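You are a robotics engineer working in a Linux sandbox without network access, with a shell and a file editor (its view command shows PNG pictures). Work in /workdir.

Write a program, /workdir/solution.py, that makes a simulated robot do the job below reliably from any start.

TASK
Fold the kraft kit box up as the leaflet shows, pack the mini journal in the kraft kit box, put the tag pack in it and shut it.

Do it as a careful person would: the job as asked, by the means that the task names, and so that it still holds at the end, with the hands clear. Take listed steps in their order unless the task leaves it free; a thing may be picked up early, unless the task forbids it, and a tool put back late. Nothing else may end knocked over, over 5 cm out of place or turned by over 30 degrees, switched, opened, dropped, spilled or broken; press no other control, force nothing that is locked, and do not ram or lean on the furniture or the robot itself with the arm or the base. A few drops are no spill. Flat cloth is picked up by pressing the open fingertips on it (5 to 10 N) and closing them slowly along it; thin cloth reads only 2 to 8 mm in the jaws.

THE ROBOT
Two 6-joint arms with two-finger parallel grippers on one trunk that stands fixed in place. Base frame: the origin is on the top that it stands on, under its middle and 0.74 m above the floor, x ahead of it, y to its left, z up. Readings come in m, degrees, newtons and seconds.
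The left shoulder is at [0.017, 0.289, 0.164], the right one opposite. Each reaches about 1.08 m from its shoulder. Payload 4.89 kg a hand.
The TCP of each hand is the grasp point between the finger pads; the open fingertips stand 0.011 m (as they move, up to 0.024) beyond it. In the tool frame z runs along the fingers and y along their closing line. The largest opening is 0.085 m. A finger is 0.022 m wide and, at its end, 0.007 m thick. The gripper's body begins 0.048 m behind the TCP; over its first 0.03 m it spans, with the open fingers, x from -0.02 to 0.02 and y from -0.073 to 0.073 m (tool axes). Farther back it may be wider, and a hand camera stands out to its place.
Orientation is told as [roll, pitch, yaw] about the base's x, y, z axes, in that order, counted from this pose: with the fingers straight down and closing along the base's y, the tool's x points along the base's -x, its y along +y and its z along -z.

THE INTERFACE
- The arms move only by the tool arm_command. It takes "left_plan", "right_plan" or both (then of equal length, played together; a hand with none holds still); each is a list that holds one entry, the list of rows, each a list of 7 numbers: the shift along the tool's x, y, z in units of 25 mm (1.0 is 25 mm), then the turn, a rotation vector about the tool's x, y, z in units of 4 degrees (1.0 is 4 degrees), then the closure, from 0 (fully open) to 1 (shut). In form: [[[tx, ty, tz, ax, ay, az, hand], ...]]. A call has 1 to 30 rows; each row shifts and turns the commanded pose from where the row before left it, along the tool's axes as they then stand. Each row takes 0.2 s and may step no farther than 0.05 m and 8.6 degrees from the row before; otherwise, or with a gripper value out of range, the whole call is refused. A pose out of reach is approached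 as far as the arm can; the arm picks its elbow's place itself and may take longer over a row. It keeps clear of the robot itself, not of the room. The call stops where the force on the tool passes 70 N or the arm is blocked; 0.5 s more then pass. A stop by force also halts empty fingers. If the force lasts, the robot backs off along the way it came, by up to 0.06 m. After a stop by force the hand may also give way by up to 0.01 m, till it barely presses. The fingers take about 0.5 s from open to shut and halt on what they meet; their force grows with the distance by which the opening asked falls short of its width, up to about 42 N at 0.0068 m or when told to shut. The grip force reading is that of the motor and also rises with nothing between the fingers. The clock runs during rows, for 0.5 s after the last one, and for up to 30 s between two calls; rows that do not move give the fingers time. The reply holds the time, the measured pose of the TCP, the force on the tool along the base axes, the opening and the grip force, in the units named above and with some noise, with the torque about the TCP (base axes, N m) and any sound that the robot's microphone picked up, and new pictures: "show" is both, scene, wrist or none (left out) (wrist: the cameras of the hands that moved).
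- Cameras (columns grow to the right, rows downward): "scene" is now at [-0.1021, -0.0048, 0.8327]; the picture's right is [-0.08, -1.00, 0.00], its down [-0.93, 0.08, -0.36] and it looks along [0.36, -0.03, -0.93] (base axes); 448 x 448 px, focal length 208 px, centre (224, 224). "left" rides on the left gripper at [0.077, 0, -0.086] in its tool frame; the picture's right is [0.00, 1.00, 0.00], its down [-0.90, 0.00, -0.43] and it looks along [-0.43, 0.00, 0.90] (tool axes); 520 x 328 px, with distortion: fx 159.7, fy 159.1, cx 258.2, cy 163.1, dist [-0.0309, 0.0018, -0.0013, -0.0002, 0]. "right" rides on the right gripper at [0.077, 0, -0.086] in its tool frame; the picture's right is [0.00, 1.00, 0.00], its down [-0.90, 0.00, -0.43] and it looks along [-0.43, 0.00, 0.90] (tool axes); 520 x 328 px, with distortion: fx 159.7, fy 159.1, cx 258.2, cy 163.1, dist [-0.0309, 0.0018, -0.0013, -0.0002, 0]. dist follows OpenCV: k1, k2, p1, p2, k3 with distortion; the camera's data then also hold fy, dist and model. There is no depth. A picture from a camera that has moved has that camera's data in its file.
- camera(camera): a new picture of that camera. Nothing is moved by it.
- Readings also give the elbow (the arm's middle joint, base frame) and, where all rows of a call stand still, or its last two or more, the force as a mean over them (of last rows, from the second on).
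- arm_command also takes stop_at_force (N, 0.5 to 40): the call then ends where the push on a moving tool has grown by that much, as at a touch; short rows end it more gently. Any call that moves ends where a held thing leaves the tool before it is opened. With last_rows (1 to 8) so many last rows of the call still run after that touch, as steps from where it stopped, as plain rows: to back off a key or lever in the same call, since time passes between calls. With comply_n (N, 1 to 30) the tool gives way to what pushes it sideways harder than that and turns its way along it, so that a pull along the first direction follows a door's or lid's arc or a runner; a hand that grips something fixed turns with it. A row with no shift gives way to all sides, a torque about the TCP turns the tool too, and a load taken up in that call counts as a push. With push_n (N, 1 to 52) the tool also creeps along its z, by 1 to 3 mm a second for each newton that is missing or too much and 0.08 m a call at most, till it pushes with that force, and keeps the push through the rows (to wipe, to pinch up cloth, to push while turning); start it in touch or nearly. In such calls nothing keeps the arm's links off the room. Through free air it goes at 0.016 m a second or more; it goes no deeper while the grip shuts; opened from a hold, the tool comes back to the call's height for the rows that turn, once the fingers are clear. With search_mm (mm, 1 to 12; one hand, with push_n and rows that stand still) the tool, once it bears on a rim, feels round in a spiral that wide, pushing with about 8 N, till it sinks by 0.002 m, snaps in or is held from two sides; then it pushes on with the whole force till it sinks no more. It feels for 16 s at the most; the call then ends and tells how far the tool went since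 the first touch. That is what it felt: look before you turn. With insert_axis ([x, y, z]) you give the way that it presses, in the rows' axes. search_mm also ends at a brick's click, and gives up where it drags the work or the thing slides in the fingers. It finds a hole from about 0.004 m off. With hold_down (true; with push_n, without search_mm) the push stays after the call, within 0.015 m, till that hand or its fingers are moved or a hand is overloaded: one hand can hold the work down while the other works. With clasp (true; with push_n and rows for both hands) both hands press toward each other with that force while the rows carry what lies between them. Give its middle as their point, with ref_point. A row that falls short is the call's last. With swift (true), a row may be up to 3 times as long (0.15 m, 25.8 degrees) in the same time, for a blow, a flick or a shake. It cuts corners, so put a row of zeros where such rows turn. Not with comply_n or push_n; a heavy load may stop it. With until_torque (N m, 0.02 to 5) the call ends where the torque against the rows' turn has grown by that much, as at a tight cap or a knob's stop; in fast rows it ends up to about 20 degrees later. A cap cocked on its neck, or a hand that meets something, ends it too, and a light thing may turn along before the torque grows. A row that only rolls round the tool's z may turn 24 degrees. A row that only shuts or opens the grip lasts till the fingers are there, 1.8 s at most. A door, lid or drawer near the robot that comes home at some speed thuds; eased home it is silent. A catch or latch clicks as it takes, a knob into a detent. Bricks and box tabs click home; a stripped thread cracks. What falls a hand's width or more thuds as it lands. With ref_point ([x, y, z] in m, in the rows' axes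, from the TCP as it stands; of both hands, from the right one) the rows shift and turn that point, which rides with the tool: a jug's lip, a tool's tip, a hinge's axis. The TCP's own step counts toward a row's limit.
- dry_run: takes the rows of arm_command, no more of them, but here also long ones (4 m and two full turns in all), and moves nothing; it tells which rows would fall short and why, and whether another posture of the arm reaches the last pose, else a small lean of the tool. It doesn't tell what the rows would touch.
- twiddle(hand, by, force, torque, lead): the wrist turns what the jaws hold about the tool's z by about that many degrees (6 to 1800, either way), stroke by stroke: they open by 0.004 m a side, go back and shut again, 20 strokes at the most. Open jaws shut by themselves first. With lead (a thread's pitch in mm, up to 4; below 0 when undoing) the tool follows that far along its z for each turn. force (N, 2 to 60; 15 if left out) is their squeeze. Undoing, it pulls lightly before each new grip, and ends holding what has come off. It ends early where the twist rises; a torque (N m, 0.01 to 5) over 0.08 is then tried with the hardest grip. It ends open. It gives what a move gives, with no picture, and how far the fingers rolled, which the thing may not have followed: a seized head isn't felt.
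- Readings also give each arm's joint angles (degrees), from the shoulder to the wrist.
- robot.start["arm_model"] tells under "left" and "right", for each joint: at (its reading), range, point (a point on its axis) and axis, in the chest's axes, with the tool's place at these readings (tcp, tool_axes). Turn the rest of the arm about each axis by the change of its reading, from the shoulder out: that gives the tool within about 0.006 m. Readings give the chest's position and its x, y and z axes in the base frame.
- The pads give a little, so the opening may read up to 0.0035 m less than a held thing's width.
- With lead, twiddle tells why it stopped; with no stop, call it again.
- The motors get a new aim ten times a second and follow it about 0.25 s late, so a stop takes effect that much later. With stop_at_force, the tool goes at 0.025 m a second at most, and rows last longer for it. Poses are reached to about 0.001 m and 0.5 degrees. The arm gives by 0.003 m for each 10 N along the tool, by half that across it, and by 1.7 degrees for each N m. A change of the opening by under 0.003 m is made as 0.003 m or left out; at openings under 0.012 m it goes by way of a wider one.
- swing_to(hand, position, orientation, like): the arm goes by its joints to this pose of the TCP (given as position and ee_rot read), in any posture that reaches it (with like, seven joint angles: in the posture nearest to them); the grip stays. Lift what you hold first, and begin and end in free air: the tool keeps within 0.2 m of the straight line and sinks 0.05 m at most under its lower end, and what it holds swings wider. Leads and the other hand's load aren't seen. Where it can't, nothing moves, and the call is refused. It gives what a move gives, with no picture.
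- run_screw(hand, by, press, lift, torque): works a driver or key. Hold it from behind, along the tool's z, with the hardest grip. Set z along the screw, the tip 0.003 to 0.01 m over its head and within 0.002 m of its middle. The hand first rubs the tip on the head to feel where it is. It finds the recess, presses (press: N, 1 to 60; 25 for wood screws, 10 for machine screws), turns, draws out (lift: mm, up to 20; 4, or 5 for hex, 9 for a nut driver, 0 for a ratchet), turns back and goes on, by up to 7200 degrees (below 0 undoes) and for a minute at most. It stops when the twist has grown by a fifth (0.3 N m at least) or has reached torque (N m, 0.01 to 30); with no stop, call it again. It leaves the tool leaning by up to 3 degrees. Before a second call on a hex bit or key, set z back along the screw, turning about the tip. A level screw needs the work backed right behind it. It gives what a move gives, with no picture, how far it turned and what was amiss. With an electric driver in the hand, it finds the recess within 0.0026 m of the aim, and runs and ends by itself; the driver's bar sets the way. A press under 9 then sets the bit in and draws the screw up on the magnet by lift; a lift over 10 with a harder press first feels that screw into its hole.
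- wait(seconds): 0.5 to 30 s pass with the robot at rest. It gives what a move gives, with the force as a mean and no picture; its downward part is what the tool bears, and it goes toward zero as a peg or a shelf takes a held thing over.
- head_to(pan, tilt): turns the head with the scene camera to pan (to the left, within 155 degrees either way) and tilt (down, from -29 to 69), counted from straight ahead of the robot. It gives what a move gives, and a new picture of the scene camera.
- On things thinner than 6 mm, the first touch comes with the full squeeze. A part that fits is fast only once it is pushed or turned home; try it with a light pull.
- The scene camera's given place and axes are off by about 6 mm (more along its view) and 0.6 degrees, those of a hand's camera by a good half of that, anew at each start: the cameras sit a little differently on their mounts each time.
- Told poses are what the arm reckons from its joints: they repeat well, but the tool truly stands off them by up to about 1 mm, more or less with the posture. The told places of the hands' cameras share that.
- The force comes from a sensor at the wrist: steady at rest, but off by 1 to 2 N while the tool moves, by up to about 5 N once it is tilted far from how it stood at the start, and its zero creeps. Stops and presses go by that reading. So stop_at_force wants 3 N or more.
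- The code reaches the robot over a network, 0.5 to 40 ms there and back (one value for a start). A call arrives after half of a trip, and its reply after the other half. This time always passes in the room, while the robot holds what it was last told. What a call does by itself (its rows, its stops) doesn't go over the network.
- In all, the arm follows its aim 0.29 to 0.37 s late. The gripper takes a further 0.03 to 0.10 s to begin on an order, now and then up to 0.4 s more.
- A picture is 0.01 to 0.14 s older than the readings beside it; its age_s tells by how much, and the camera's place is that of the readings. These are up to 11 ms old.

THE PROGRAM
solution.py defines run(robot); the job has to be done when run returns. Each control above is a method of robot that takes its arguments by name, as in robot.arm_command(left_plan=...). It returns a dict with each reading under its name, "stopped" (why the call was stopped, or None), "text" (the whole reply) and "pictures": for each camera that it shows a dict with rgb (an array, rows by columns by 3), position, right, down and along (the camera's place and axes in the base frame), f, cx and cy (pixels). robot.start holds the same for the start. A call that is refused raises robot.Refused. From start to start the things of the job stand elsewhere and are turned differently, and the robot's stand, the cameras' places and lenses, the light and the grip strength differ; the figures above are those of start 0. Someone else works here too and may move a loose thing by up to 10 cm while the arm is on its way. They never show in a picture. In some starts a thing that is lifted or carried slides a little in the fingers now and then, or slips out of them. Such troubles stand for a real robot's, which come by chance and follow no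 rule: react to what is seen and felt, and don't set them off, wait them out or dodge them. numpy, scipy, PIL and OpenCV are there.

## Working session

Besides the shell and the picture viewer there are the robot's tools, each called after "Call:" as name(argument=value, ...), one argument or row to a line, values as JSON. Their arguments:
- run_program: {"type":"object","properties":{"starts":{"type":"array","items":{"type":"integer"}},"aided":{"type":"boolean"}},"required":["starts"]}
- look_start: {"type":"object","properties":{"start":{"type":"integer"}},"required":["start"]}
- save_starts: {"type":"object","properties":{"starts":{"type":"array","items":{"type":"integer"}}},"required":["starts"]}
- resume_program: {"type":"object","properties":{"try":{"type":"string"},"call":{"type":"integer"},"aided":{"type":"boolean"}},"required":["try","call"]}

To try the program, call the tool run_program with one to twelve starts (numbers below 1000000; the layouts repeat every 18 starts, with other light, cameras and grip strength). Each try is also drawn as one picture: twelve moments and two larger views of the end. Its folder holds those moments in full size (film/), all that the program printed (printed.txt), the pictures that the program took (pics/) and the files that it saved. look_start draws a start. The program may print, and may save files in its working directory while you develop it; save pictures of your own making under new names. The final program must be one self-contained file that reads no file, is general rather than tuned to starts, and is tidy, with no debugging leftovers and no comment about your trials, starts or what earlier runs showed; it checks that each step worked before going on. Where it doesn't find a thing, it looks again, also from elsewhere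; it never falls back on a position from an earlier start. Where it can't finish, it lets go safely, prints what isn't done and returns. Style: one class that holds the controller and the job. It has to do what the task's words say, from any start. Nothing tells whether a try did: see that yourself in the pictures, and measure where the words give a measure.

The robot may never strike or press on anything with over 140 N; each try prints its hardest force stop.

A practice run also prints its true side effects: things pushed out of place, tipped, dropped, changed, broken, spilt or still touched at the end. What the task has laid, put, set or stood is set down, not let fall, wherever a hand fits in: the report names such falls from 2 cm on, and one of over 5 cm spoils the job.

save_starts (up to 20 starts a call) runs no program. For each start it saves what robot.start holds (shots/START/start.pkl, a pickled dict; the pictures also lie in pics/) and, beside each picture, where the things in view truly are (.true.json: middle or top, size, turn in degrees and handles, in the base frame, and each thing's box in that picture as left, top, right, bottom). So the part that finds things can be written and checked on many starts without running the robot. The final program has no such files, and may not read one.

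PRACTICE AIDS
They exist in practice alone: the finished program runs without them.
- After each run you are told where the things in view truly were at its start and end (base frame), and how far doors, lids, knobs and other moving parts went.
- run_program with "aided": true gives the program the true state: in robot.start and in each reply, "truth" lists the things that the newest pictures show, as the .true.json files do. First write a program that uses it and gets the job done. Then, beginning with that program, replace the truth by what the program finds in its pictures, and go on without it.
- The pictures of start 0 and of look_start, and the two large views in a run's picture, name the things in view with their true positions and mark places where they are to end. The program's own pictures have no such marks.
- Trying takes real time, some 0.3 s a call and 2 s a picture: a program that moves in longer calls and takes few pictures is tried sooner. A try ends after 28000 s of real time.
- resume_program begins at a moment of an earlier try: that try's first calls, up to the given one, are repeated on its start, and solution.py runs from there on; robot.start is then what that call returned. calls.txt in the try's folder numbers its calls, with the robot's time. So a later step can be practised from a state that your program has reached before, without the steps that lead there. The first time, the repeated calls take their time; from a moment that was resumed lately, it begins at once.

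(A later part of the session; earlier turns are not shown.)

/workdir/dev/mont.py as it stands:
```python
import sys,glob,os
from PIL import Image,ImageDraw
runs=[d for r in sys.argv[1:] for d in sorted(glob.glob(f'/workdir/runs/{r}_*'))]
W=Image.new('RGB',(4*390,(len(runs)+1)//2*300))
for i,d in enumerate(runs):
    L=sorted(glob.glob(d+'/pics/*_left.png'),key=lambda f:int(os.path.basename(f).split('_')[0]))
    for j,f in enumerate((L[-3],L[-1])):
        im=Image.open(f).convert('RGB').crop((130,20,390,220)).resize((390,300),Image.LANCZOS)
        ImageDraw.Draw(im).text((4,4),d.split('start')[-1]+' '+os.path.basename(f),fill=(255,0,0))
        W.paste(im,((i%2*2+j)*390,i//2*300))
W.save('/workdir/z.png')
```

View /workdir/z.png

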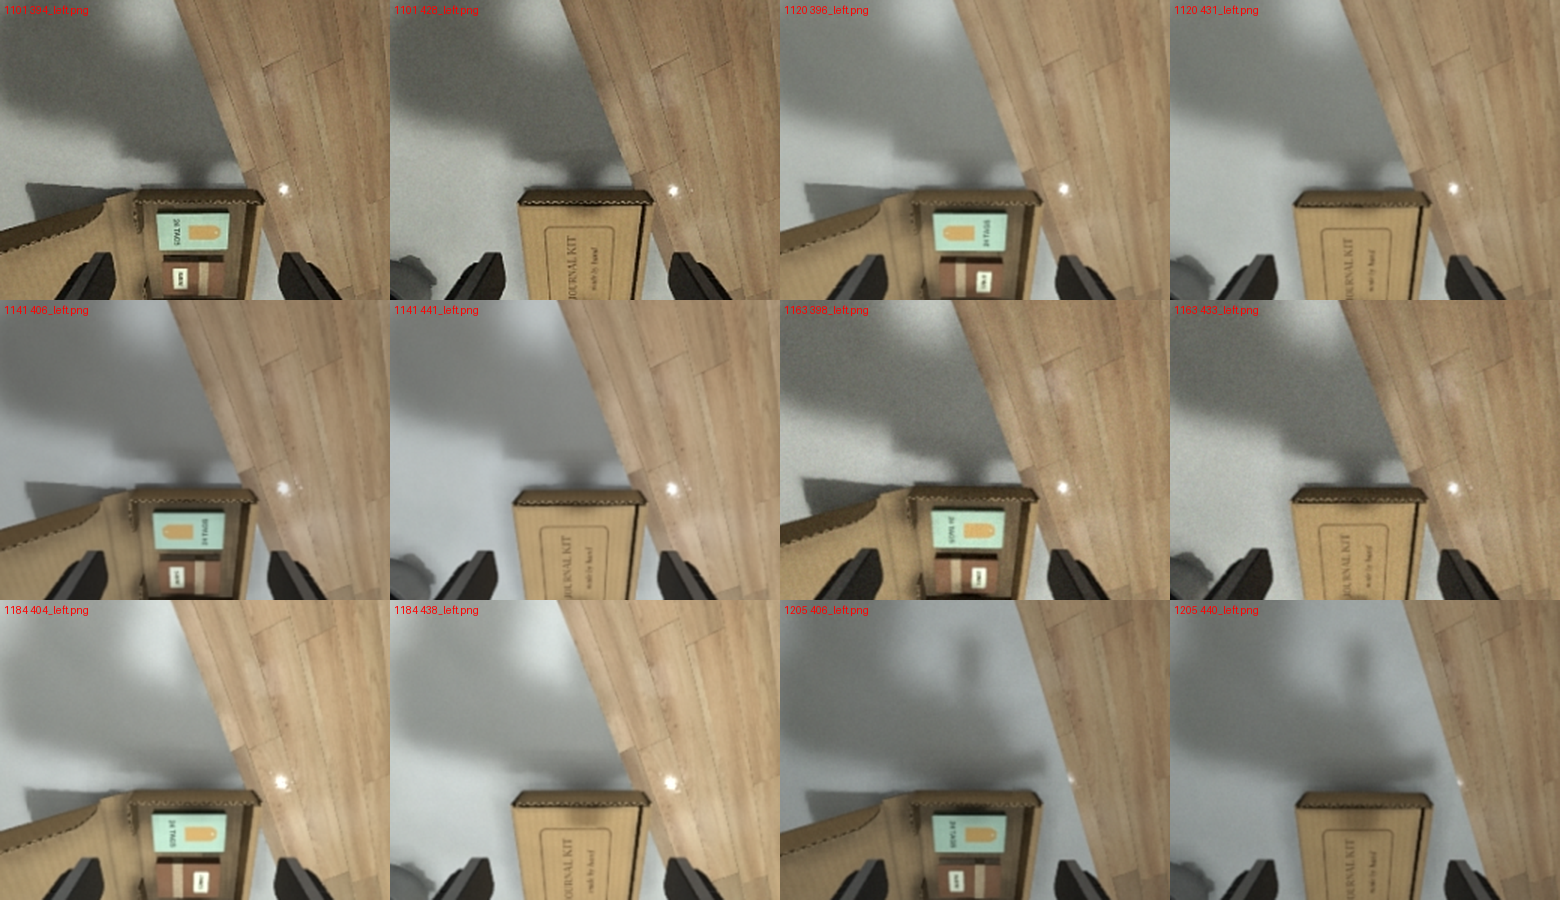

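Call:
run_program(
  starts=[1206,1232,1251,1270,1290,1311,1330],
)

```text
start 1206: the program ran to its end; ended at 858 s after 392 calls; force stops 0; side effects: none; picture: runs/099_start1206/film.png
truly, at the start (base frame, m): kraft kit box middle [0.159, -0.016, 0.002], turned 103.0 degrees; mini journal middle [0.123, -0.281, 0.009], turned -177.0 degrees; kraft kit box inside top [0.157, -0.016, 0.003], turned 103.0 degrees; tag pack middle [0.158, 0.194, 0.008], turned 100.0 degrees; kraft kit box inner wall middle [0.29, 0.015, 0.002], turned to 0.0 degrees (shut 90.0, open 0.0); kraft kit box wall top middle [0.268, 0.009, 0.002], turned to -0.0 degrees (shut 90.0, open 0.0); kraft kit box front wall middle [0.245, 0.004, 0.002], turned to -0.0 degrees (shut 90.0, open 0.0); kraft kit box right front ear middle [0.222, 0.108, 0.002], turned to 0.0 degrees (shut 90.0, open 0.0); kraft kit box left front ear middle [0.271, -0.099, 0.002], turned to 0.0 degrees (shut 90.0, open 0.0)
truly, at the end (base frame, m): kraft kit box inside top [0.276, -0.058, 0.003], turned 65.0 degrees; kraft kit box left side middle [0.241, -0.137, 0.021], turned to 89.7 degrees (shut 90.0, open 0.0); kraft kit box left lid wing middle [0.239, -0.13, 0.024], turned to 94.5 degrees (shut 90.0, open 0.0); kraft kit box wall top middle [0.337, -0.087, 0.04], turned to 94.7 degrees (shut 90.0, open 0.0); kraft kit box front wall middle [0.34, -0.088, 0.021], turned to 89.3 degrees (shut 90.0, open 0.0); kraft kit box inner wall middle [0.334, -0.085, 0.021], turned to 85.3 degrees (shut 90.0, open 0.0); kraft kit box lid flap middle [0.33, -0.084, 0.022], turned to 83.6 degrees (shut 90.0, open 0.0); kraft kit box lid middle [0.271, -0.056, 0.039], turned to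 94.5 degrees (shut 90.0, open 0.0); kraft kit box right side middle [0.314, 0.02, 0.021], turned to 89.7 degrees (shut 90.0, open 0.0); kraft kit box right lid wing middle [0.307, 0.016, 0.025], turned to 97.8 degrees (shut 90.0, open 0.0); kraft kit box back wall middle [0.214, -0.029, 0.021], turned to 86.9 degrees (shut 90.0, open 0.0)
truly, parts that move: kraft kit box inner wall turns from 90 (shut) to 0 (open) degrees: 0 at the start, -0.2 to 107.6 on the way, 85.3 at the end; kraft kit box wall top turns from 90 (shut) to 0 (open) degrees: -0 at the start, -0.1 to 98.5 on the way, 94.7 at the end; kraft kit box front wall turns from 90 (shut) to 0 (open) degrees: -0 at the start, -0 to 90.7 on the way, 89.3 at the end; kraft kit box right front ear turns from 90 (shut) to 0 (open) degrees: 0 at the start, -57.1 to 148.2 on the way, 89.5 at the end; kraft kit box left front ear turns from 90 (shut) to 0 (open) degrees: 0 at the start, -51.1 to 146.4 on the way, 89.5 at the end; kraft kit box left side turns from 90 (shut) to 0 (open) degrees: 0 at the start, 0 to 152.1 on the way, 89.7 at the end; kraft kit box right side turns from 90 (shut) to 0 (open) degrees: 0 at the start, 0 to 153.9 on the way, 89.7 at the end; kraft kit box left back ear turns from 90 (shut) to 0 (open) degrees: 0 at the start, -51.1 to 152.3 on the way, 89.3 at the end
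The box is folded, packed and shut.

start 1232: the program ran to its end; ended at 901 s after 411 calls; force stops 0; side effects: none; picture: runs/099_start1232/film.png
truly, at the start (base frame, m): kraft kit box middle [0.197, 0.049, 0.002], turned 83.0 degrees; mini journal middle [0.11, -0.199, 0.009], turned 78.0 degrees; kraft kit box inside top [0.195, 0.049, 0.003], turned 83.0 degrees; tag pack middle [0.175, 0.305, 0.008], turned -179.0 degrees; pink t-shirt middle [0.162, 0.725, 0.023], its own corners (two of the hem, then the upper outer ends) [[0.106, 0.773, 0.035], [0.258, 0.775, 0.002], [0.176, 0.629, 0.001], [0.087, 0.756, 0.027]], the middle of its top edge [0.096, 0.77, 0.002], 25% lying open; kraft kit box inner wall middle [0.33, 0.032, 0.002], turned to 0.0 degrees (shut 90.0, open 0.0); kraft kit box wall top middle [0.308, 0.035, 0.002], turned to -0.0 degrees (shut 90.0, open 0.0); kraft kit box left front ear middle [0.272, -0.068, 0.002], turned to 0.0 degrees (shut 90.0, open 0.0); kraft kit box front wall middle [0.285, 0.038, 0.002], turned to -0.0 degrees (shut 90.0, open 0.0)
truly, at the end (base frame, m): kraft kit box inside top [0.277, -0.058, 0.003], turned 65.0 degrees; kraft kit box left side middle [0.242, -0.138, 0.021], turned to 89.7 degrees (shut 90.0, open 0.0); kraft kit box left lid wing middle [0.24, -0.13, 0.025], turned to 96.1 degrees (shut 90.0, open 0.0); kraft kit box wall top middle [0.338, -0.087, 0.04], turned to 94.8 degrees (shut 90.0, open 0.0); kraft kit box front wall middle [0.341, -0.088, 0.021], turned to 89.3 degrees (shut 90.0, open 0.0); kraft kit box lid flap middle [0.331, -0.084, 0.024], turned to 83.8 degrees (shut 90.0, open 0.0); kraft kit box inner wall middle [0.335, -0.086,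 0.021], turned to 85.6 degrees (shut 90.0, open 0.0); kraft kit box lid middle [0.272, -0.056, 0.04], turned to 93.9 degrees (shut 90.0, open 0.0); kraft kit box right side middle [0.315, 0.019, 0.021], turned to 89.7 degrees (shut 90.0, open 0.0); kraft kit box right lid wing middle [0.308, 0.016, 0.025], turned to 96.4 degrees (shut 90.0, open 0.0); kraft kit box back wall middle [0.215, -0.029, 0.021], turned to 86.8 degrees (shut 90.0, open 0.0)
truly, parts that move: kraft kit box inner wall turns from 90 (shut) to 0 (open) degrees: 0 at the start, -0.2 to 103.2 on the way, 85.6 at the end; kraft kit box wall top turns from 90 (shut) to 0 (open) degrees: -0 at the start, -0.2 to 98.6 on the way, 94.8 at the end; kraft kit box left front ear turns from 90 (shut) to 0 (open) degrees: 0 at the start, -47.8 to 147.4 on the way, 89.5 at the end; kraft kit box front wall turns from 90 (shut) to 0 (open) degrees: -0 at the start, -0 to 90.7 on the way, 89.3 at the end; kraft kit box right side turns from 90 (shut) to 0 (open) degrees: 0 at the start, 0 to 152.7 on the way, 89.7 at the end; kraft kit box right front ear turns from 90 (shut) to 0 (open) degrees: 0 at the start, -52.9 to 147.8 on the way, 89.5 at the end; kraft kit box left side turns from 90 (shut) to 0 (open) degrees: 0 at the start, 0 to 151.3 on the way, 89.7 at the end; kraft kit box right back ear turns from 90 (shut) to 0 (open) degrees: 0 at the start, -52.8 to 152.4 on the way, 89.2 at the end
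Trying to pack the mini journal: the mini journal is not between the fingers.
The box is folded, packed and shut.

start 1251: the program ran to its end; ended at 844 s after 389 calls; force stops 0; side effects: none; picture: runs/099_start1251/film.png
truly, at the start (base frame, m): kraft kit box middle [0.164, 0.01, 0.002], turned 67.0 degrees; mini journal middle [0.162, -0.212, 0.009], turned 137.0 degrees; kraft kit box inside top [0.162, 0.011, 0.003], turned 67.0 degrees; tag pack middle [0.212, 0.29, 0.008], turned -68.0 degrees; kraft kit box inner wall middle [0.287, -0.043, 0.002], turned to 0.0 degrees (shut 90.0, open 0.0); kraft kit box wall top middle [0.266, -0.034, 0.002], turned to -0.0 degrees (shut 90.0, open 0.0); kraft kit box front wall middle [0.245, -0.025, 0.002], turned to -0.0 degrees (shut 90.0, open 0.0); kraft kit box right front ear middle [0.288, 0.072, 0.002], turned to 0.0 degrees (shut 90.0, open 0.0)
truly, at the end (base frame, m): kraft kit box inside top [0.276, -0.059, 0.003], turned 65.0 degrees; kraft kit box left side middle [0.241, -0.138, 0.021], turned to 89.6 degrees (shut 90.0, open 0.0); kraft kit box left lid wing middle [0.24, -0.13, 0.025], turned to 97.5 degrees (shut 90.0, open 0.0); kraft kit box wall top middle [0.338, -0.088, 0.04], turned to 94.2 degrees (shut 90.0, open 0.0); kraft kit box front wall middle [0.341, -0.089, 0.021], turned to 89.3 degrees (shut 90.0, open 0.0); kraft kit box lid flap middle [0.33, -0.084, 0.023], turned to 84.1 degrees (shut 90.0, open 0.0); kraft kit box inner wall middle [0.335, -0.086, 0.021], turned to 85.6 degrees (shut 90.0, open 0.0); kraft kit box lid middle [0.272, -0.057, 0.039], turned to 94.2 degrees (shut 90.0, open 0.0); kraft kit box right side middle [0.315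, 0.019, 0.021], turned to 89.6 degrees (shut 90.0, open 0.0); kraft kit box right lid wing middle [0.308, 0.015, 0.025], turned to 95.3 degrees (shut 90.0, open 0.0); kraft kit box back wall middle [0.214, -0.03, 0.021], turned to 86.8 degrees (shut 90.0, open 0.0)
truly, parts that move: kraft kit box inner wall turns from 90 (shut) to 0 (open) degrees: 0 at the start, 0 to 104.1 on the way, 85.6 at the end; kraft kit box wall top turns from 90 (shut) to 0 (open) degrees: -0 at the start, -0 to 98.5 on the way, 94.2 at the end; kraft kit box front wall turns from 90 (shut) to 0 (open) degrees: -0 at the start, -0 to 90.7 on the way, 89.3 at the end; kraft kit box right front ear turns from 90 (shut) to 0 (open) degrees: 0 at the start, -46.1 to 146.6 on the way, 89.5 at the end; kraft kit box left front ear turns from 90 (shut) to 0 (open) degrees: 0 at the start, -47.6 to 147.8 on the way, 89.5 at the end; kraft kit box right side turns from 90 (shut) to 0 (open) degrees: 0 at the start, 0 to 150.8 on the way, 89.6 at the end; kraft kit box right back ear turns from 90 (shut) to 0 (open) degrees: 0 at the start, -46 to 154.6 on the way, 89.2 at the end; kraft kit box left side turns from 90 (shut) to 0 (open) degrees: 0 at the start, 0 to 151.2 on the way, 89.6 at the end
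The box is folded, packed and shut.

start 1270: the program ran to its end; ended at 815 s after 383 calls; force stops 0; side effects: none; picture: runs/099_start1270/film.png
truly, at the start (base frame, m): kraft kit box middle [0.211, -0.062, 0.002], turned 70.0 degrees; mini journal middle [0.134, -0.233, 0.009], turned 125.0 degrees; kraft kit box inside top [0.209, -0.061, 0.003], turned 70.0 degrees; tag pack middle [0.138, 0.195, 0.008], turned -136.0 degrees; kraft kit box right front ear middle [0.331, 0.008, 0.002], turned to 0.0 degrees (shut 90.0, open 0.0)
truly, at the end (base frame, m): kraft kit box inside top [0.277, -0.057, 0.003], turned 65.0 degrees; kraft kit box left side middle [0.242, -0.137, 0.021], turned to 89.4 degrees (shut 90.0, open 0.0); kraft kit box left lid wing middle [0.24, -0.129, 0.025], turned to 98.5 degrees (shut 90.0, open 0.0); kraft kit box wall top middle [0.338, -0.086, 0.04], turned to 92.9 degrees (shut 90.0, open 0.0); kraft kit box front wall middle [0.341, -0.087, 0.021], turned to 89.3 degrees (shut 90.0, open 0.0); kraft kit box lid flap middle [0.331, -0.083, 0.023], turned to 84.3 degrees (shut 90.0, open 0.0); kraft kit box inner wall middle [0.335, -0.085, 0.021], turned to 86.8 degrees (shut 90.0, open 0.0); kraft kit box lid middle [0.272, -0.055, 0.039], turned to 94.1 degrees (shut 90.0, open 0.0); kraft kit box right side middle [0.315, 0.02, 0.021], turned to 89.4 degrees (shut 90.0, open 0.0); kraft kit box right lid wing middle [0.308, 0.017, 0.025], turned to 94.4 degrees (shut 90.0, open 0.0); kraft kit box back wall middle [0.215, -0.029, 0.021], turned to 86.8 degrees (shut 90.0, open 0.0)
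truly, parts that move: kraft kit box right front ear turns from 90 (shut) to 0 (open) degrees: 0 at the start, -52.3 to 146.7 on the way, 89.5 at the end; kraft kit box left front ear turns from 90 (shut) to 0 (open) degrees: 0 at the start, -48.3 to 148.6 on the way, 89.5 at the end; kraft kit box left side turns from 90 (shut) to 0 (open) degrees: 0 at the start, 0 to 151.4 on the way, 89.4 at the end; kraft kit box front wall turns from 90 (shut) to 0 (open) degrees: -0 at the start, -0 to 90.7 on the way, 89.3 at the end; kraft kit box wall top turns from 90 (shut) to 0 (open) degrees: -0 at the start, -0.1 to 98.5 on the way, 92.9 at the end; kraft kit box inner wall turns from 90 (shut) to 0 (open) degrees: 0 at the start, -0.2 to 105.7 on the way, 86.8 at the end; kraft kit box right side turns from 90 (shut) to 0 (open) degrees: 0 at the start, 0 to 152.5 on the way, 89.4 at the end; kraft kit box right back ear turns from 90 (shut) to 0 (open) degrees: 0 at the start, -52.3 to 153.4 on the way, 89.2 at the end
The box is folded, packed and shut.

start 1290: the program ran to its end; ended at 875 s after 412 calls; force stops 0; side effects: none; picture: runs/099_start1290/film.png
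truly, at the start (base frame, m): kraft kit box middle [0.22, 0.061, 0.002], turned 54.0 degrees; mini journal middle [0.111, -0.19, 0.009], turned 143.0 degrees; kraft kit box inside top [0.218, 0.062, 0.003], turned 54.0 degrees; tag pack middle [0.21, 0.351, 0.008], turned -75.0 degrees; pink t-shirt middle [0.162, 0.775, 0.023], its own corners (two of the hem, then the upper outer ends) [[0.107, 0.823, 0.035], [0.258, 0.825, 0.002], [0.176, 0.679, 0.001], [0.088, 0.806, 0.027]], the middle of its top edge [0.096, 0.82, 0.002], 25% lying open; kraft kit box inner wall middle [0.329, -0.017, 0.002], turned to 0.0 degrees (shut 90.0, open 0.0); kraft kit box wall top middle [0.31, -0.004, 0.002], turned to -0.0 degrees (shut 90.0, open 0.0); kraft kit box right front ear middle [0.354, 0.095, 0.002], turned to -0.0 degrees (shut 90.0, open 0.0); kraft kit box front wall middle [0.292, 0.01, 0.002], turned to -0.0 degrees (shut 90.0, open 0.0); kraft kit box left front ear middle [0.231, -0.077, 0.002], turned to 0.0 degrees (shut 90.0, open 0.0); kraft kit box right side middle [0.281, 0.148, 0.002], turned to 0.0 degrees (shut 90.0, open 0.0)
truly, at the end (base frame, m): kraft kit box inside top [0.278, -0.058, 0.003], turned 65.0 degrees; kraft kit box left side middle [0.243, -0.137, 0.021], turned to 89.2 degrees (shut 90.0, open 0.0); kraft kit box left lid wing middle [0.241, -0.13, 0.025], turned to 96.8 degrees (shut 90.0, open 0.0); kraft kit box wall top middle [0.339, -0.087, 0.04], turned to 91.8 degrees (shut 90.0, open 0.0); kraft kit box front wall middle [0.342, -0.088, 0.021], turned to 89.3 degrees (shut 90.0, open 0.0); kraft kit box lid flap middle [0.332, -0.083, 0.024], turned to 83.7 degrees (shut 90.0, open 0.0); kraft kit box inner wall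 middle [0.336, -0.085, 0.021], turned to 88.9 degrees (shut 90.0, open 0.0); kraft kit box lid middle [0.273, -0.056, 0.04], turned to 93.8 degrees (shut 90.0, open 0.0); kraft kit box right side middle [0.316, 0.02, 0.021], turned to 89.2 degrees (shut 90.0, open 0.0); kraft kit box right lid wing middle [0.309, 0.016, 0.025], turned to 97.3 degrees (shut 90.0, open 0.0); kraft kit box back wall middle [0.216, -0.029, 0.021], turned to 86.8 degrees (shut 90.0, open 0.0)
truly, parts that move: kraft kit box inner wall turns from 90 (shut) to 0 (open) degrees: 0 at the start, -0.1 to 112.8 on the way, 88.9 at the end; kraft kit box wall top turns from 90 (shut) to 0 (open) degrees: -0 at the start, -0 to 98.5 on the way, 91.8 at the end; kraft kit box right front ear turns from 90 (shut) to 0 (open) degrees: -0 at the start, -49 to 146.9 on the way, 89.5 at the end; kraft kit box front wall turns from 90 (shut) to 0 (open) degrees: -0 at the start, -0 to 90.7 on the way, 89.3 at the end; kraft kit box left front ear turns from 90 (shut) to 0 (open) degrees: 0 at the start, -49.9 to 146.4 on the way, 89.5 at the end; kraft kit box right side turns from 90 (shut) to 0 (open) degrees: 0 at the start, 0 to 151.6 on the way, 89.2 at the end; kraft kit box right back ear turns from 90 (shut) to 0 (open) degrees: 0 at the start, -48.9 to 152.9 on the way, 89.2 at the end; kraft kit box back wall turns from 90 (shut) to 0 (open) degrees: -0 at the start, -0.5 to 90.7 on the way, 86.8 at the end
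Trying to put the tag pack in: the tag pack is not to be seen.
The box is folded, packed and shut.

start 1311: the program ran to its end; ended at 839 s after 382 calls; force stops 0; side effects: none; picture: runs/099_start1311/film.png
truly, at the start (base frame, m): kraft kit box middle [0.249, -0.017, 0.002], turned 74.0 degrees; mini journal middle [0.194, -0.2, 0.009], turned -32.0 degrees; kraft kit box inside top [0.247, -0.017, 0.003], turned 74.0 degrees; tag pack middle [0.166, 0.313, 0.008], turned -47.0 degrees; pink t-shirt middle [0.212, 0.725, 0.023], its own corners (two of the hem, then the upper outer ends) [[0.157, 0.773, 0.035], [0.308, 0.775, 0.002], [0.226, 0.629, 0.001], [0.138, 0.756, 0.027]], the middle of its top edge [0.146, 0.77, 0.002], 25% lying open; kraft kit box inner wall middle [0.378, -0.054, 0.002], turned to 0.0 degrees (shut 90.0, open 0.0); kraft kit box left front ear middle [0.307, -0.144, 0.002], turned to 0.0 degrees (shut 90.0, open 0.0); kraft kit box wall top middle [0.357, -0.048, 0.002], turned to -0.0 degrees (shut 90.0, open 0.0)
truly, at the end (base frame, m): kraft kit box inside top [0.277, -0.055, 0.003], turned 64.0 degrees; kraft kit box left side middle [0.241, -0.134, 0.021], turned to 89.7 degrees (shut 90.0, open 0.0); kraft kit box left lid wing middle [0.239, -0.127, 0.025], turned to 95.5 degrees (shut 90.0, open 0.0); kraft kit box wall top middle [0.338, -0.085, 0.04], turned to 94.9 degrees (shut 90.0, open 0.0); kraft kit box front wall middle [0.341, -0.086, 0.021], turned to 89.3 degrees (shut 90.0, open 0.0); kraft kit box lid flap middle [0.331, -0.081, 0.024], turned to 83.8 degrees (shut 90.0, open 0.0); kraft kit box inner wall middle [0.335, -0.083, 0.021], turned to 85.7 degrees (shut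 90.0, open 0.0); kraft kit box lid middle [0.272, -0.053, 0.04], turned to 93.7 degrees (shut 90.0, open 0.0); kraft kit box right side middle [0.316, 0.022, 0.021], turned to 89.7 degrees (shut 90.0, open 0.0); kraft kit box right lid wing middle [0.309, 0.018, 0.026], turned to 96.8 degrees (shut 90.0, open 0.0); kraft kit box back wall middle [0.215, -0.026, 0.021], turned to 86.8 degrees (shut 90.0, open 0.0)
truly, parts that move: kraft kit box inner wall turns from 90 (shut) to 0 (open) degrees: 0 at the start, 0 to 107.4 on the way, 85.7 at the end; kraft kit box left front ear turns from 90 (shut) to 0 (open) degrees: 0 at the start, -39 to 148.2 on the way, 89.5 at the end; kraft kit box wall top turns from 90 (shut) to 0 (open) degrees: -0 at the start, -0.1 to 98.5 on the way, 94.9 at the end; kraft kit box left side turns from 90 (shut) to 0 (open) degrees: 0 at the start, 0 to 149 on the way, 89.7 at the end; kraft kit box right back ear turns from 90 (shut) to 0 (open) degrees: 0 at the start, -57.6 to 152 on the way, 89.2 at the end; kraft kit box right side turns from 90 (shut) to 0 (open) degrees: 0 at the start, 0 to 154 on the way, 89.7 at the end; kraft kit box left back ear turns from 90 (shut) to 0 (open) degrees: 0 at the start, -38.9 to 154.2 on the way, 89.2 at the end; kraft kit box right lid wing turns from 90 (shut) to 0 (open) degrees: 0 at the start, 0 to 165.9 on the way, 96.8 at the end
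The box is folded, packed and shut.

start 1330: the program ran to its end; ended at 840 s after 384 calls; force stops 0; side effects: none; picture: runs/099_start1330/film.png
truly, at the start (base frame, m): kraft kit box middle [0.21, 0.071, 0.002], turned 84.0 degrees; mini journal middle [0.17, -0.284, 0.009], turned 128.0 degrees; kraft kit box inside top [0.209, 0.071, 0.003], turned 84.0 degrees; tag pack middle [0.189, 0.254, 0.008], turned 79.0 degrees; kraft kit box left front ear middle [0.289, -0.043, 0.002], turned to 0.0 degrees (shut 90.0, open 0.0); kraft kit box inner wall middle [0.344, 0.057, 0.002], turned to 0.0 degrees (shut 90.0, open 0.0); kraft kit box wall top middle [0.321, 0.06, 0.002], turned to -0.0 degrees (shut 90.0, open 0.0); kraft kit box front wall middle [0.299, 0.062, 0.002], turned to -0.0 degrees (shut 90.0, open 0.0); kraft kit box left side middle [0.199, -0.034, 0.002], turned to 0.0 degrees (shut 90.0, open 0.0)
truly, at the end (base frame, m): kraft kit box inside top [0.278, -0.058, 0.003], turned 65.0 degrees; kraft kit box left side middle [0.242, -0.137, 0.021], turned to 89.6 degrees (shut 90.0, open 0.0); kraft kit box left lid wing middle [0.241, -0.13, 0.026], turned to 96.1 degrees (shut 90.0, open 0.0); kraft kit box wall top middle [0.339, -0.087, 0.04], turned to 94.2 degrees (shut 90.0, open 0.0); kraft kit box front wall middle [0.342, -0.088, 0.021], turned to 89.3 degrees (shut 90.0, open 0.0); kraft kit box lid flap middle [0.332, -0.083, 0.024], turned to 84.6 degrees (shut 90.0, open 0.0); kraft kit box inner wall middle [0.336, -0.085, 0.021], turned to 85.7 degrees (shut 90.0, open 0.0); kraft kit box lid middle [0.273, -0.056, 0.04], turned to 93.6 degrees (shut 90.0, open 0.0); kraft kit box right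 side middle [0.316, 0.02, 0.021], turned to 89.6 degrees (shut 90.0, open 0.0); kraft kit box right lid wing middle [0.309, 0.016, 0.026], turned to 96.5 degrees (shut 90.0, open 0.0); kraft kit box back wall middle [0.216, -0.029, 0.021], turned to 86.8 degrees (shut 90.0, open 0.0); pink t-shirt middle [0.212, 0.675, 0.023], its own corners (two of the hem, then the upper outer ends) [[0.157, 0.723, 0.035], [0.308, 0.725, 0.002], [0.226, 0.579, 0.001], [0.138, 0.706, 0.027]], the middle of its top edge [0.146, 0.72, 0.002], 25% lying open
truly, parts that move: kraft kit box left front ear turns from 90 (shut) to 0 (open) degrees: 0 at the start, -39.7 to 146.3 on the way, 89.5 at the end; kraft kit box inner wall turns from 90 (shut) to 0 (open) degrees: 0 at the start, -0.2 to 107.6 on the way, 85.7 at the end; kraft kit box wall top turns from 90 (shut) to 0 (open) degrees: -0 at the start, -0.1 to 98.6 on the way, 94.2 at the end; kraft kit box front wall turns from 90 (shut) to 0 (open) degrees: -0 at the start, -0 to 90.7 on the way, 89.3 at the end; kraft kit box left side turns from 90 (shut) to 0 (open) degrees: 0 at the start, 0 to 149.2 on the way, 89.6 at the end; kraft kit box right side turns from 90 (shut) to 0 (open) degrees: 0 at the start, 0 to 153 on the way, 89.6 at the end; kraft kit box right front ear turns from 90 (shut) to 0 (open) degrees: 0 at the start, -54 to 145.3 on the way, 89.5 at the end; kraft kit box right back ear turns from 90 (shut) to 0 (open) degrees: 0 at the start, -53.9 to 151.9 on the way, 89.2 at the end
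The box is folded, packed and shut.
```

```bash
cd /workdir; python3 dev/mont.py 099; md5sum solution.py
```

```text
52fcc42873eeb54cae213139cd69e264  solution.py
```

View /workdir/z.png

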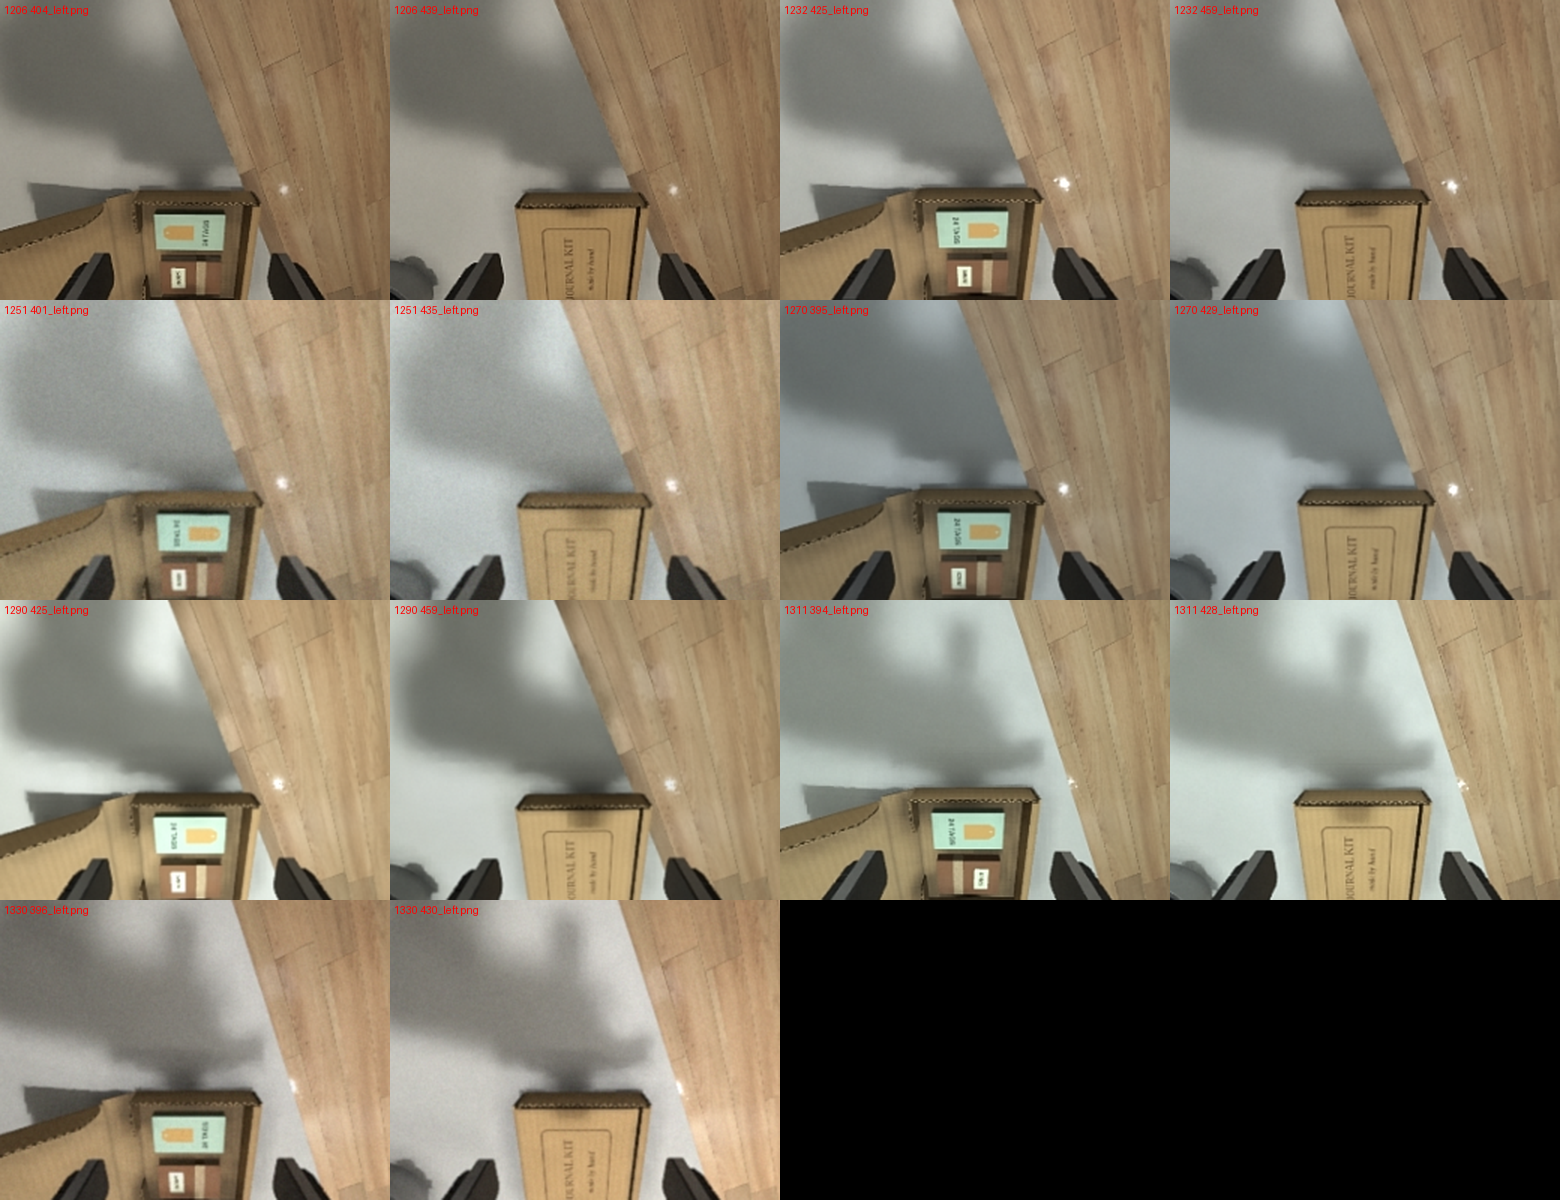

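```bash
cd /workdir; md5sum solution.py; wc -l solution.py; python3 -m py_compile solution.py && echo compiles; grep -nE "open\(|imread|imwrite|pickle|truth|np\.load|np\.save|\.save\(" solution.py; grep -nE "^class |^def |^import |^from " solution.py; ls; ls -d */*099* 2>/dev/null | head -20
```

```text
52fcc42873eeb54cae213139cd69e264  solution.py
1159 solution.py
compiles
7:import contextlib
8:import itertools
9:import re
10:from functools import partial
11:from types import SimpleNamespace
13:import cv2
14:import numpy as np
15:from scipy.optimize import least_squares
16:from scipy.spatial.transform import Rotation
50:def cos(angle):
54:def sin(angle):
58:def wrap(angle, middle=0.0):
62:def bearing(vector):
66:def turn(angle, axis=UP):
70:def between(first, second, share):
76:def tool_axes(camera, lean=0.0, toward=None):
82:def tip_reach(opening):
87:def wrist_roll_middle(hand, tip, axes):
93:def on_table(place, points):
128:def dotted(corners, spacing=6.0):
137:def box_faces(folds):
151:def item_faces(name, level=0.0):
159:def placed_faces(place, faces):
163:def rim_points(faces):
170:def make_view(camera, picture):
185:def project(view, points, mount_errors):
198:def read(image, pixels):
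203:def tint(view, colour):
208:def likeness(view, colour):
213:def greyness(view):
217:def silhouette(view, faces, mount_errors):
224:def card_covered(views, faces, mount_errors):
230:def outline_matches(view, faces, mount_errors, colour, reach):
268:def fit_outline(views, scene_of, guess, doubt, colour, reaches):
295:def best_match(thing, ground, cell, faces, headings, allowed=True):
312:def mapped(views, mount_errors, points, *kinds):
319:def search_table(views, mount_errors, name, faces):
330:def search_box(views, mount_errors, name, box, level):
342:class KitBoxPacker:
1158:def run(robot):
__pycache__
all.png
dev
lg.sh
lg2.sh
pics
runs
shots
solution.py
src
start0
z.png
z2.png
runs/099_start1206
runs/099_start1232
runs/099_start1251
runs/099_start1270
runs/099_start1290
runs/099_start1311
runs/099_start1330
```

```bash
cd /workdir; for d in $(find . -maxdepth 3 -type d \( -name "*1232*" -o -name "*1290*" -o -name "*1067*" \) | grep -v shots); do echo "== $d"; ls $d; cat $d/printed.txt | tail -30; done
```

```text
== ./runs/099_start1290
calls.txt
film
film.png
pics
printed.txt
solution.py
Trying to put the tag pack in: the tag pack is not to be seen.
The box is folded, packed and shut.
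== ./runs/097_start1067
calls.txt
film
film.png
pics
printed.txt
solution.py
Trying to put the tag pack in: stopped in row 9 (left hand): the held thing left the tool; the commanded pose is now the measured one.
The box is folded, packed and shut.
== ./runs/099_start1232
calls.txt
film
film.png
pics
printed.txt
solution.py
Trying to pack the mini journal: the mini journal is not between the fingers.
The box is folded, packed and shut.
```

```bash
cd /workdir; grep -n "not to be seen\|not between the fingers" solution.py; sed -n 1,48p solution.py; sed -n 200,342p solution.py
```

```text
545:        raise RuntimeError("the box is not to be seen")
608:            raise RuntimeError(f"the {name} is not to be seen")
615:        raise RuntimeError("the things to be packed are not to be seen")
754:            raise RuntimeError("the front wall is not between the fingers")
934:            raise RuntimeError("the lid is not between the fingers")
992:            raise RuntimeError(f"the {name} is not between the fingers")
"""Folds the kraft kit box up, packs the mini journal and the tag pack in it and shuts it.

Lengths are in mm and angles in degrees. The box frame has its origin under the middle of the
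box's base, x toward the front wall and z up. A place on the table is (x, y, heading). A hand's
waypoint is (middle of the fingertips, tool axes, opening).
"""
import contextlib
import itertools
import re
from functools import partial
from types import SimpleNamespace

import cv2
import numpy as np
from scipy.optimize import least_squares
from scipy.spatial.transform import Rotation

HANDS = ("left", "right")
SIDE = {"left": 1, "right": -1}
OTHER = {"left": "right", "right": "left"}
UP = np.array([0.0, 0.0, 1.0])

TOOL_DOWN = np.diag([-1.0, 1.0, -1.0])  # tool axes at zero roll, pitch and yaw
ARM_FOOT = {"left": np.array([60.0, 420.0]), "right": np.array([60.0, -420.0])}
NEAREST_WRIST = 278.0  # an arm cannot fold its wrist closer to its foot
WRIST_TO_TIP = 266.0
WRIST_OFFSET = 134.0  # from the plane in which an arm bends
FULL_OPENING = 85.0
ROW_TIME = 0.2
EDGE = 11.0  # half the width of a finger
GIVE = 0.3  # of an arm, for each newton
WALL_GRIP = 7.5  # an opening that holds the double front wall without crushing it
CARRY = 51.5  # fingertips at this height take a thing just over the walls
HOVER = 1.2  # fingertips at this height clear the table and still meet an edge of the card

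# Where the box is worked on: every hand pose there is in reach and clear of the mast.
FRONT_STATION = (210.0, 20.0, -35.0)
BACK_STATION = (310.0, -70.0, -32.0)
PACK_STATION = (277.0, -58.0, -25.0)
FARTHEST_AHEAD = 385.0  # no corner of the blank swings out beyond this
# Pairs of opposite edges by which the blank can be held, while the panel named stands at this angle.
CLAMP_EDGES = [("front wall", 0, (135, 82.2), (135, -82.2)), ("left wing", 0, (-185, 112.9), (-185, -112.9)),
               ("left side", 0, (0, 125.5), (0, -125.5)), ("left side", 0, (116.2, 102), (-112, 102)),
               ("right side", 0, (116.2, -102), (-112, -102)), ("left side", 82, (0, 88), (0, -88)),
               ("left side", 82, (50, 88), (50, -88))]

ITEM_SEAT = {"mini journal": (-3.0, -33.0), "tag pack": (-3.0, 38.0)}

    return cv2.remap(image.astype(np.float32), pixels[..., 0], pixels[..., 1], cv2.INTER_LINEAR)


def tint(view, colour):
    """How much of a colour each pixel has: 0 on the table, 1 on the thing."""
    return np.clip(view.chroma @ colour / np.dot(colour, colour), -0.2, 1.0)


def likeness(view, colour):
    off_hue = view.chroma @ (-colour[1], colour[0]) / np.linalg.norm(colour)
    return np.clip(2 * tint(view, colour) - 0.7, 0, 1) * np.exp(-0.5 * (off_hue / 0.05) ** 2) * view.lit


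def greyness(view):
    return np.exp(-0.5 * (view.chroma ** 2).sum(axis=2) / 0.07 ** 2) * view.lit


def silhouette(view, faces, mount_errors):
    covered = np.zeros(view.lit.shape, np.uint8)
    for rim, _ in faces:
        cv2.fillPoly(covered, [np.round(project(view, rim, mount_errors) * 16).astype(np.int32)], 1, shift=4)
    return covered


def card_covered(views, faces, mount_errors):
    """By how many pixels the card outweighs the table within a model's silhouettes."""
    return sum(((np.maximum(tint(view, COLOUR[BOX]), 0) - 0.5) * view.lit * silhouette(view, faces, mount_errors)).sum()
               for view in views)


def outline_matches(view, faces, mount_errors, colour, reach):
    """Pairs the rim points that stand out against the table with the edges seen near them.

    Gives how many there are in sight and, for those that have an edge within reach, their
    numbers, the face of the card that shows, the outward direction and the edge's pixel.
    """
    rims = [project(view, rim, mount_errors) for rim, _ in faces]
    points, halves = rim_points(faces)
    along = np.vstack([np.roll(rim, -1, axis=0) - rim for rim in rims])
    outward = along[:, ::-1] * (1, -1) / (np.linalg.norm(along, axis=1, keepdims=True) + 1e-9)
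    pixels = project(view, points, mount_errors)
    probes = read(silhouette(view, faces, mount_errors),
                  pixels[:, None] + outward[:, None] * np.array([-2.5, -1.5, 1.5, 2.5])[:, None])
    sense = probes[:, :2].mean(axis=1) - probes[:, 2:].mean(axis=1)
    outward *= np.sign(sense)[:, None]
    face = np.sign(((project(view, points + halves, mount_errors) - pixels) * outward).sum(axis=1))
    pixels = project(view, points + face[:, None] * halves, mount_errors)

    steps = np.arange(-reach - 4, reach + 4.1, 0.5)
    lines = pixels[:, None] + outward[:, None] * steps[:, None]
    tints, lit = read(tint(view, colour), lines), read(view.lit, lines)
    inner, outer, clear = (np.lib.stride_tricks.sliding_window_view(values, 17, axis=1)[..., part].mean(axis=2)
                           for values, part in ((tints, slice(0, 7)), (tints, slice(10, 17)), (lit, slice(0, 17))))
    fall = (inner - outer) * (clear > 0.95)
    best = np.argmax(fall - 0.15 * np.abs(steps[8:-8]) / reach, axis=1)
    rows = np.arange(len(best))
    in_sight = (np.abs(sense) > 0.6) & (clear[:, 2 * reach] > 0.95)
    found = np.flatnonzero(in_sight & (fall[rows, best] > 0.45) & (outer[rows, best] < 0.3))

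    # Colour in excess of grey mixes linearly across a blurred edge, whatever shadow lies there.
    excess = read((view.rgb[..., ::2] - view.rgb[..., 1:2]) @ colour, lines)[found]
    excess = np.take_along_axis(excess, best[found, None] + np.arange(17), axis=1)
    full, empty = excess[:, :4].mean(axis=1), excess[:, -4:].mean(axis=1)
    share = (excess[:, 4:-4].mean(axis=1) - empty) / np.maximum(full - empty, 1e-3)
    offset = steps[best[found] + 8] + 4.5 * (np.clip(share, 0, 1) - 0.5)
    return in_sight.sum(), found, face[found], outward[found], pixels[found] + outward[found] * offset[:, None]


def fit_outline(views, scene_of, guess, doubt, colour, reaches):
    """The numbers near a guess with which a model's outline best meets the edges in the views.

    scene_of gives the model's faces and the cameras' mount errors for these numbers. Also
    tells what share of the outline in sight lies on an edge.
    """
    guess, doubt = np.array(guess, float), np.array(doubt, float)
    shift = np.zeros(len(guess))

    def misses(shift, matches):
        faces, mount_errors = scene_of(guess + shift * doubt)
        points, halves = rim_points(faces)
        return np.concatenate([
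            ((project(view, points[found] + face[:, None] * halves[found], mount_errors) - edges) * outward).sum(axis=1)
            for view, (_, found, face, outward, edges) in zip(views, matches)])

    def softened(shift, matches, scale):
        miss = misses(shift, matches) / scale
        return np.concatenate([np.sign(miss) * np.sqrt(np.log1p(miss ** 2)), shift])

    for reach in reaches:
        matches = [outline_matches(view, *scene_of(guess + shift * doubt), colour, reach) for view in views]
        shift = least_squares(softened, shift, args=(matches, max(0.7, reach / 4)), max_nfev=8).x
    good = (np.abs(misses(shift, matches)) < 1.2).sum()
    return guess + shift * doubt, good / max(80, sum(match[0] for match in matches))


def best_match(thing, ground, cell, faces, headings, allowed=True):
    """The cell and heading at which a map shows these faces with ground round them, and how well (to 1)."""
    half = int(max(np.linalg.norm(rim[:, :2], axis=1).max() for rim, _ in faces) / cell) + 7
    best = (-1.0, None, None)
    for heading in headings:
        inside = np.zeros((2 * half + 1, 2 * half + 1), np.uint8)
        for rim, _ in faces:
            cv2.fillPoly(inside, [np.round(on_table((0, 0, heading), rim)[:, :2] / cell + half).astype(np.int32)], 1)
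        ring = cv2.dilate(inside, np.ones((9, 9))) - cv2.dilate(inside, np.ones((3, 3)))
        fill, surround = (cv2.filter2D(image, -1, (part / part.sum()).astype(np.float32), borderType=cv2.BORDER_CONSTANT)
                          for image, part in ((thing, inside), (ground - thing, ring)))
        score = np.sqrt(np.clip(fill, 0, 1) * np.clip(surround, 0, 1)) * allowed
        spot = np.unravel_index(np.argmax(score), score.shape)
        best = max(best, (float(score[spot]), spot, heading))
    return best


def mapped(views, mount_errors, points, *kinds):
    """For each kind of pixel, how much the views show of it at these points."""
    seen = sum(read(np.dstack([view.lit, *(kind(view) for kind in kinds)]), project(view, points, mount_errors))
               for view in views)
    return np.moveaxis(seen[..., 1:] / np.maximum(seen[..., :1], 1.0), -1, 0)


def search_table(views, mount_errors, name, faces):
    """The place on the table that looks most like this thing, and how well."""
    top = max(rim[:, 2].max() for rim, _ in faces)
    grid = np.stack(np.meshgrid(np.arange(-300, 650, 4.0), np.arange(-650, 650, 4.0), top), axis=-1)[:, :, 0]
    thing, table = mapped(views, mount_errors, grid, partial(likeness, colour=COLOUR[name]), greyness)
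    in_reach = (np.abs(grid[..., 0] - 230) < 250) & (np.abs(grid[..., 1]) < 520)
    headings = np.arange(-180.0, 180.0, 4.0) if name == BOX else np.arange(-90.0, 90.0, 7.5)
    score, spot, heading = best_match(thing, table, 4.0, faces, headings, in_reach)
    return np.array([*grid[spot][:2], heading]), score


def search_box(views, mount_errors, name, box, level):
    """The place in the box frame that looks most like this thing at this level, and how well."""
    top = level + ITEM_SIZE[name][2]
    grid = np.stack(np.meshgrid(np.arange(-150, 150, 1.5), np.arange(-195, 195, 1.5), top), axis=-1)[:, :, 0]
    thing, card = mapped(views, mount_errors, on_table(box, grid),
                         *(partial(likeness, colour=COLOUR[kind]) for kind in (name, BOX)))
    thing = np.clip(thing - card, 0, 1)
    near = (np.abs(grid[..., 0]) < 88) & (np.abs(grid[..., 1]) < 135)
    score, spot, heading = best_match(thing, 1 - thing, 1.5, item_faces(name), np.arange(-90.0, 90.0, 3.0), near)
    return np.array([*grid[spot][:2], heading]), score


class KitBoxPacker:
```

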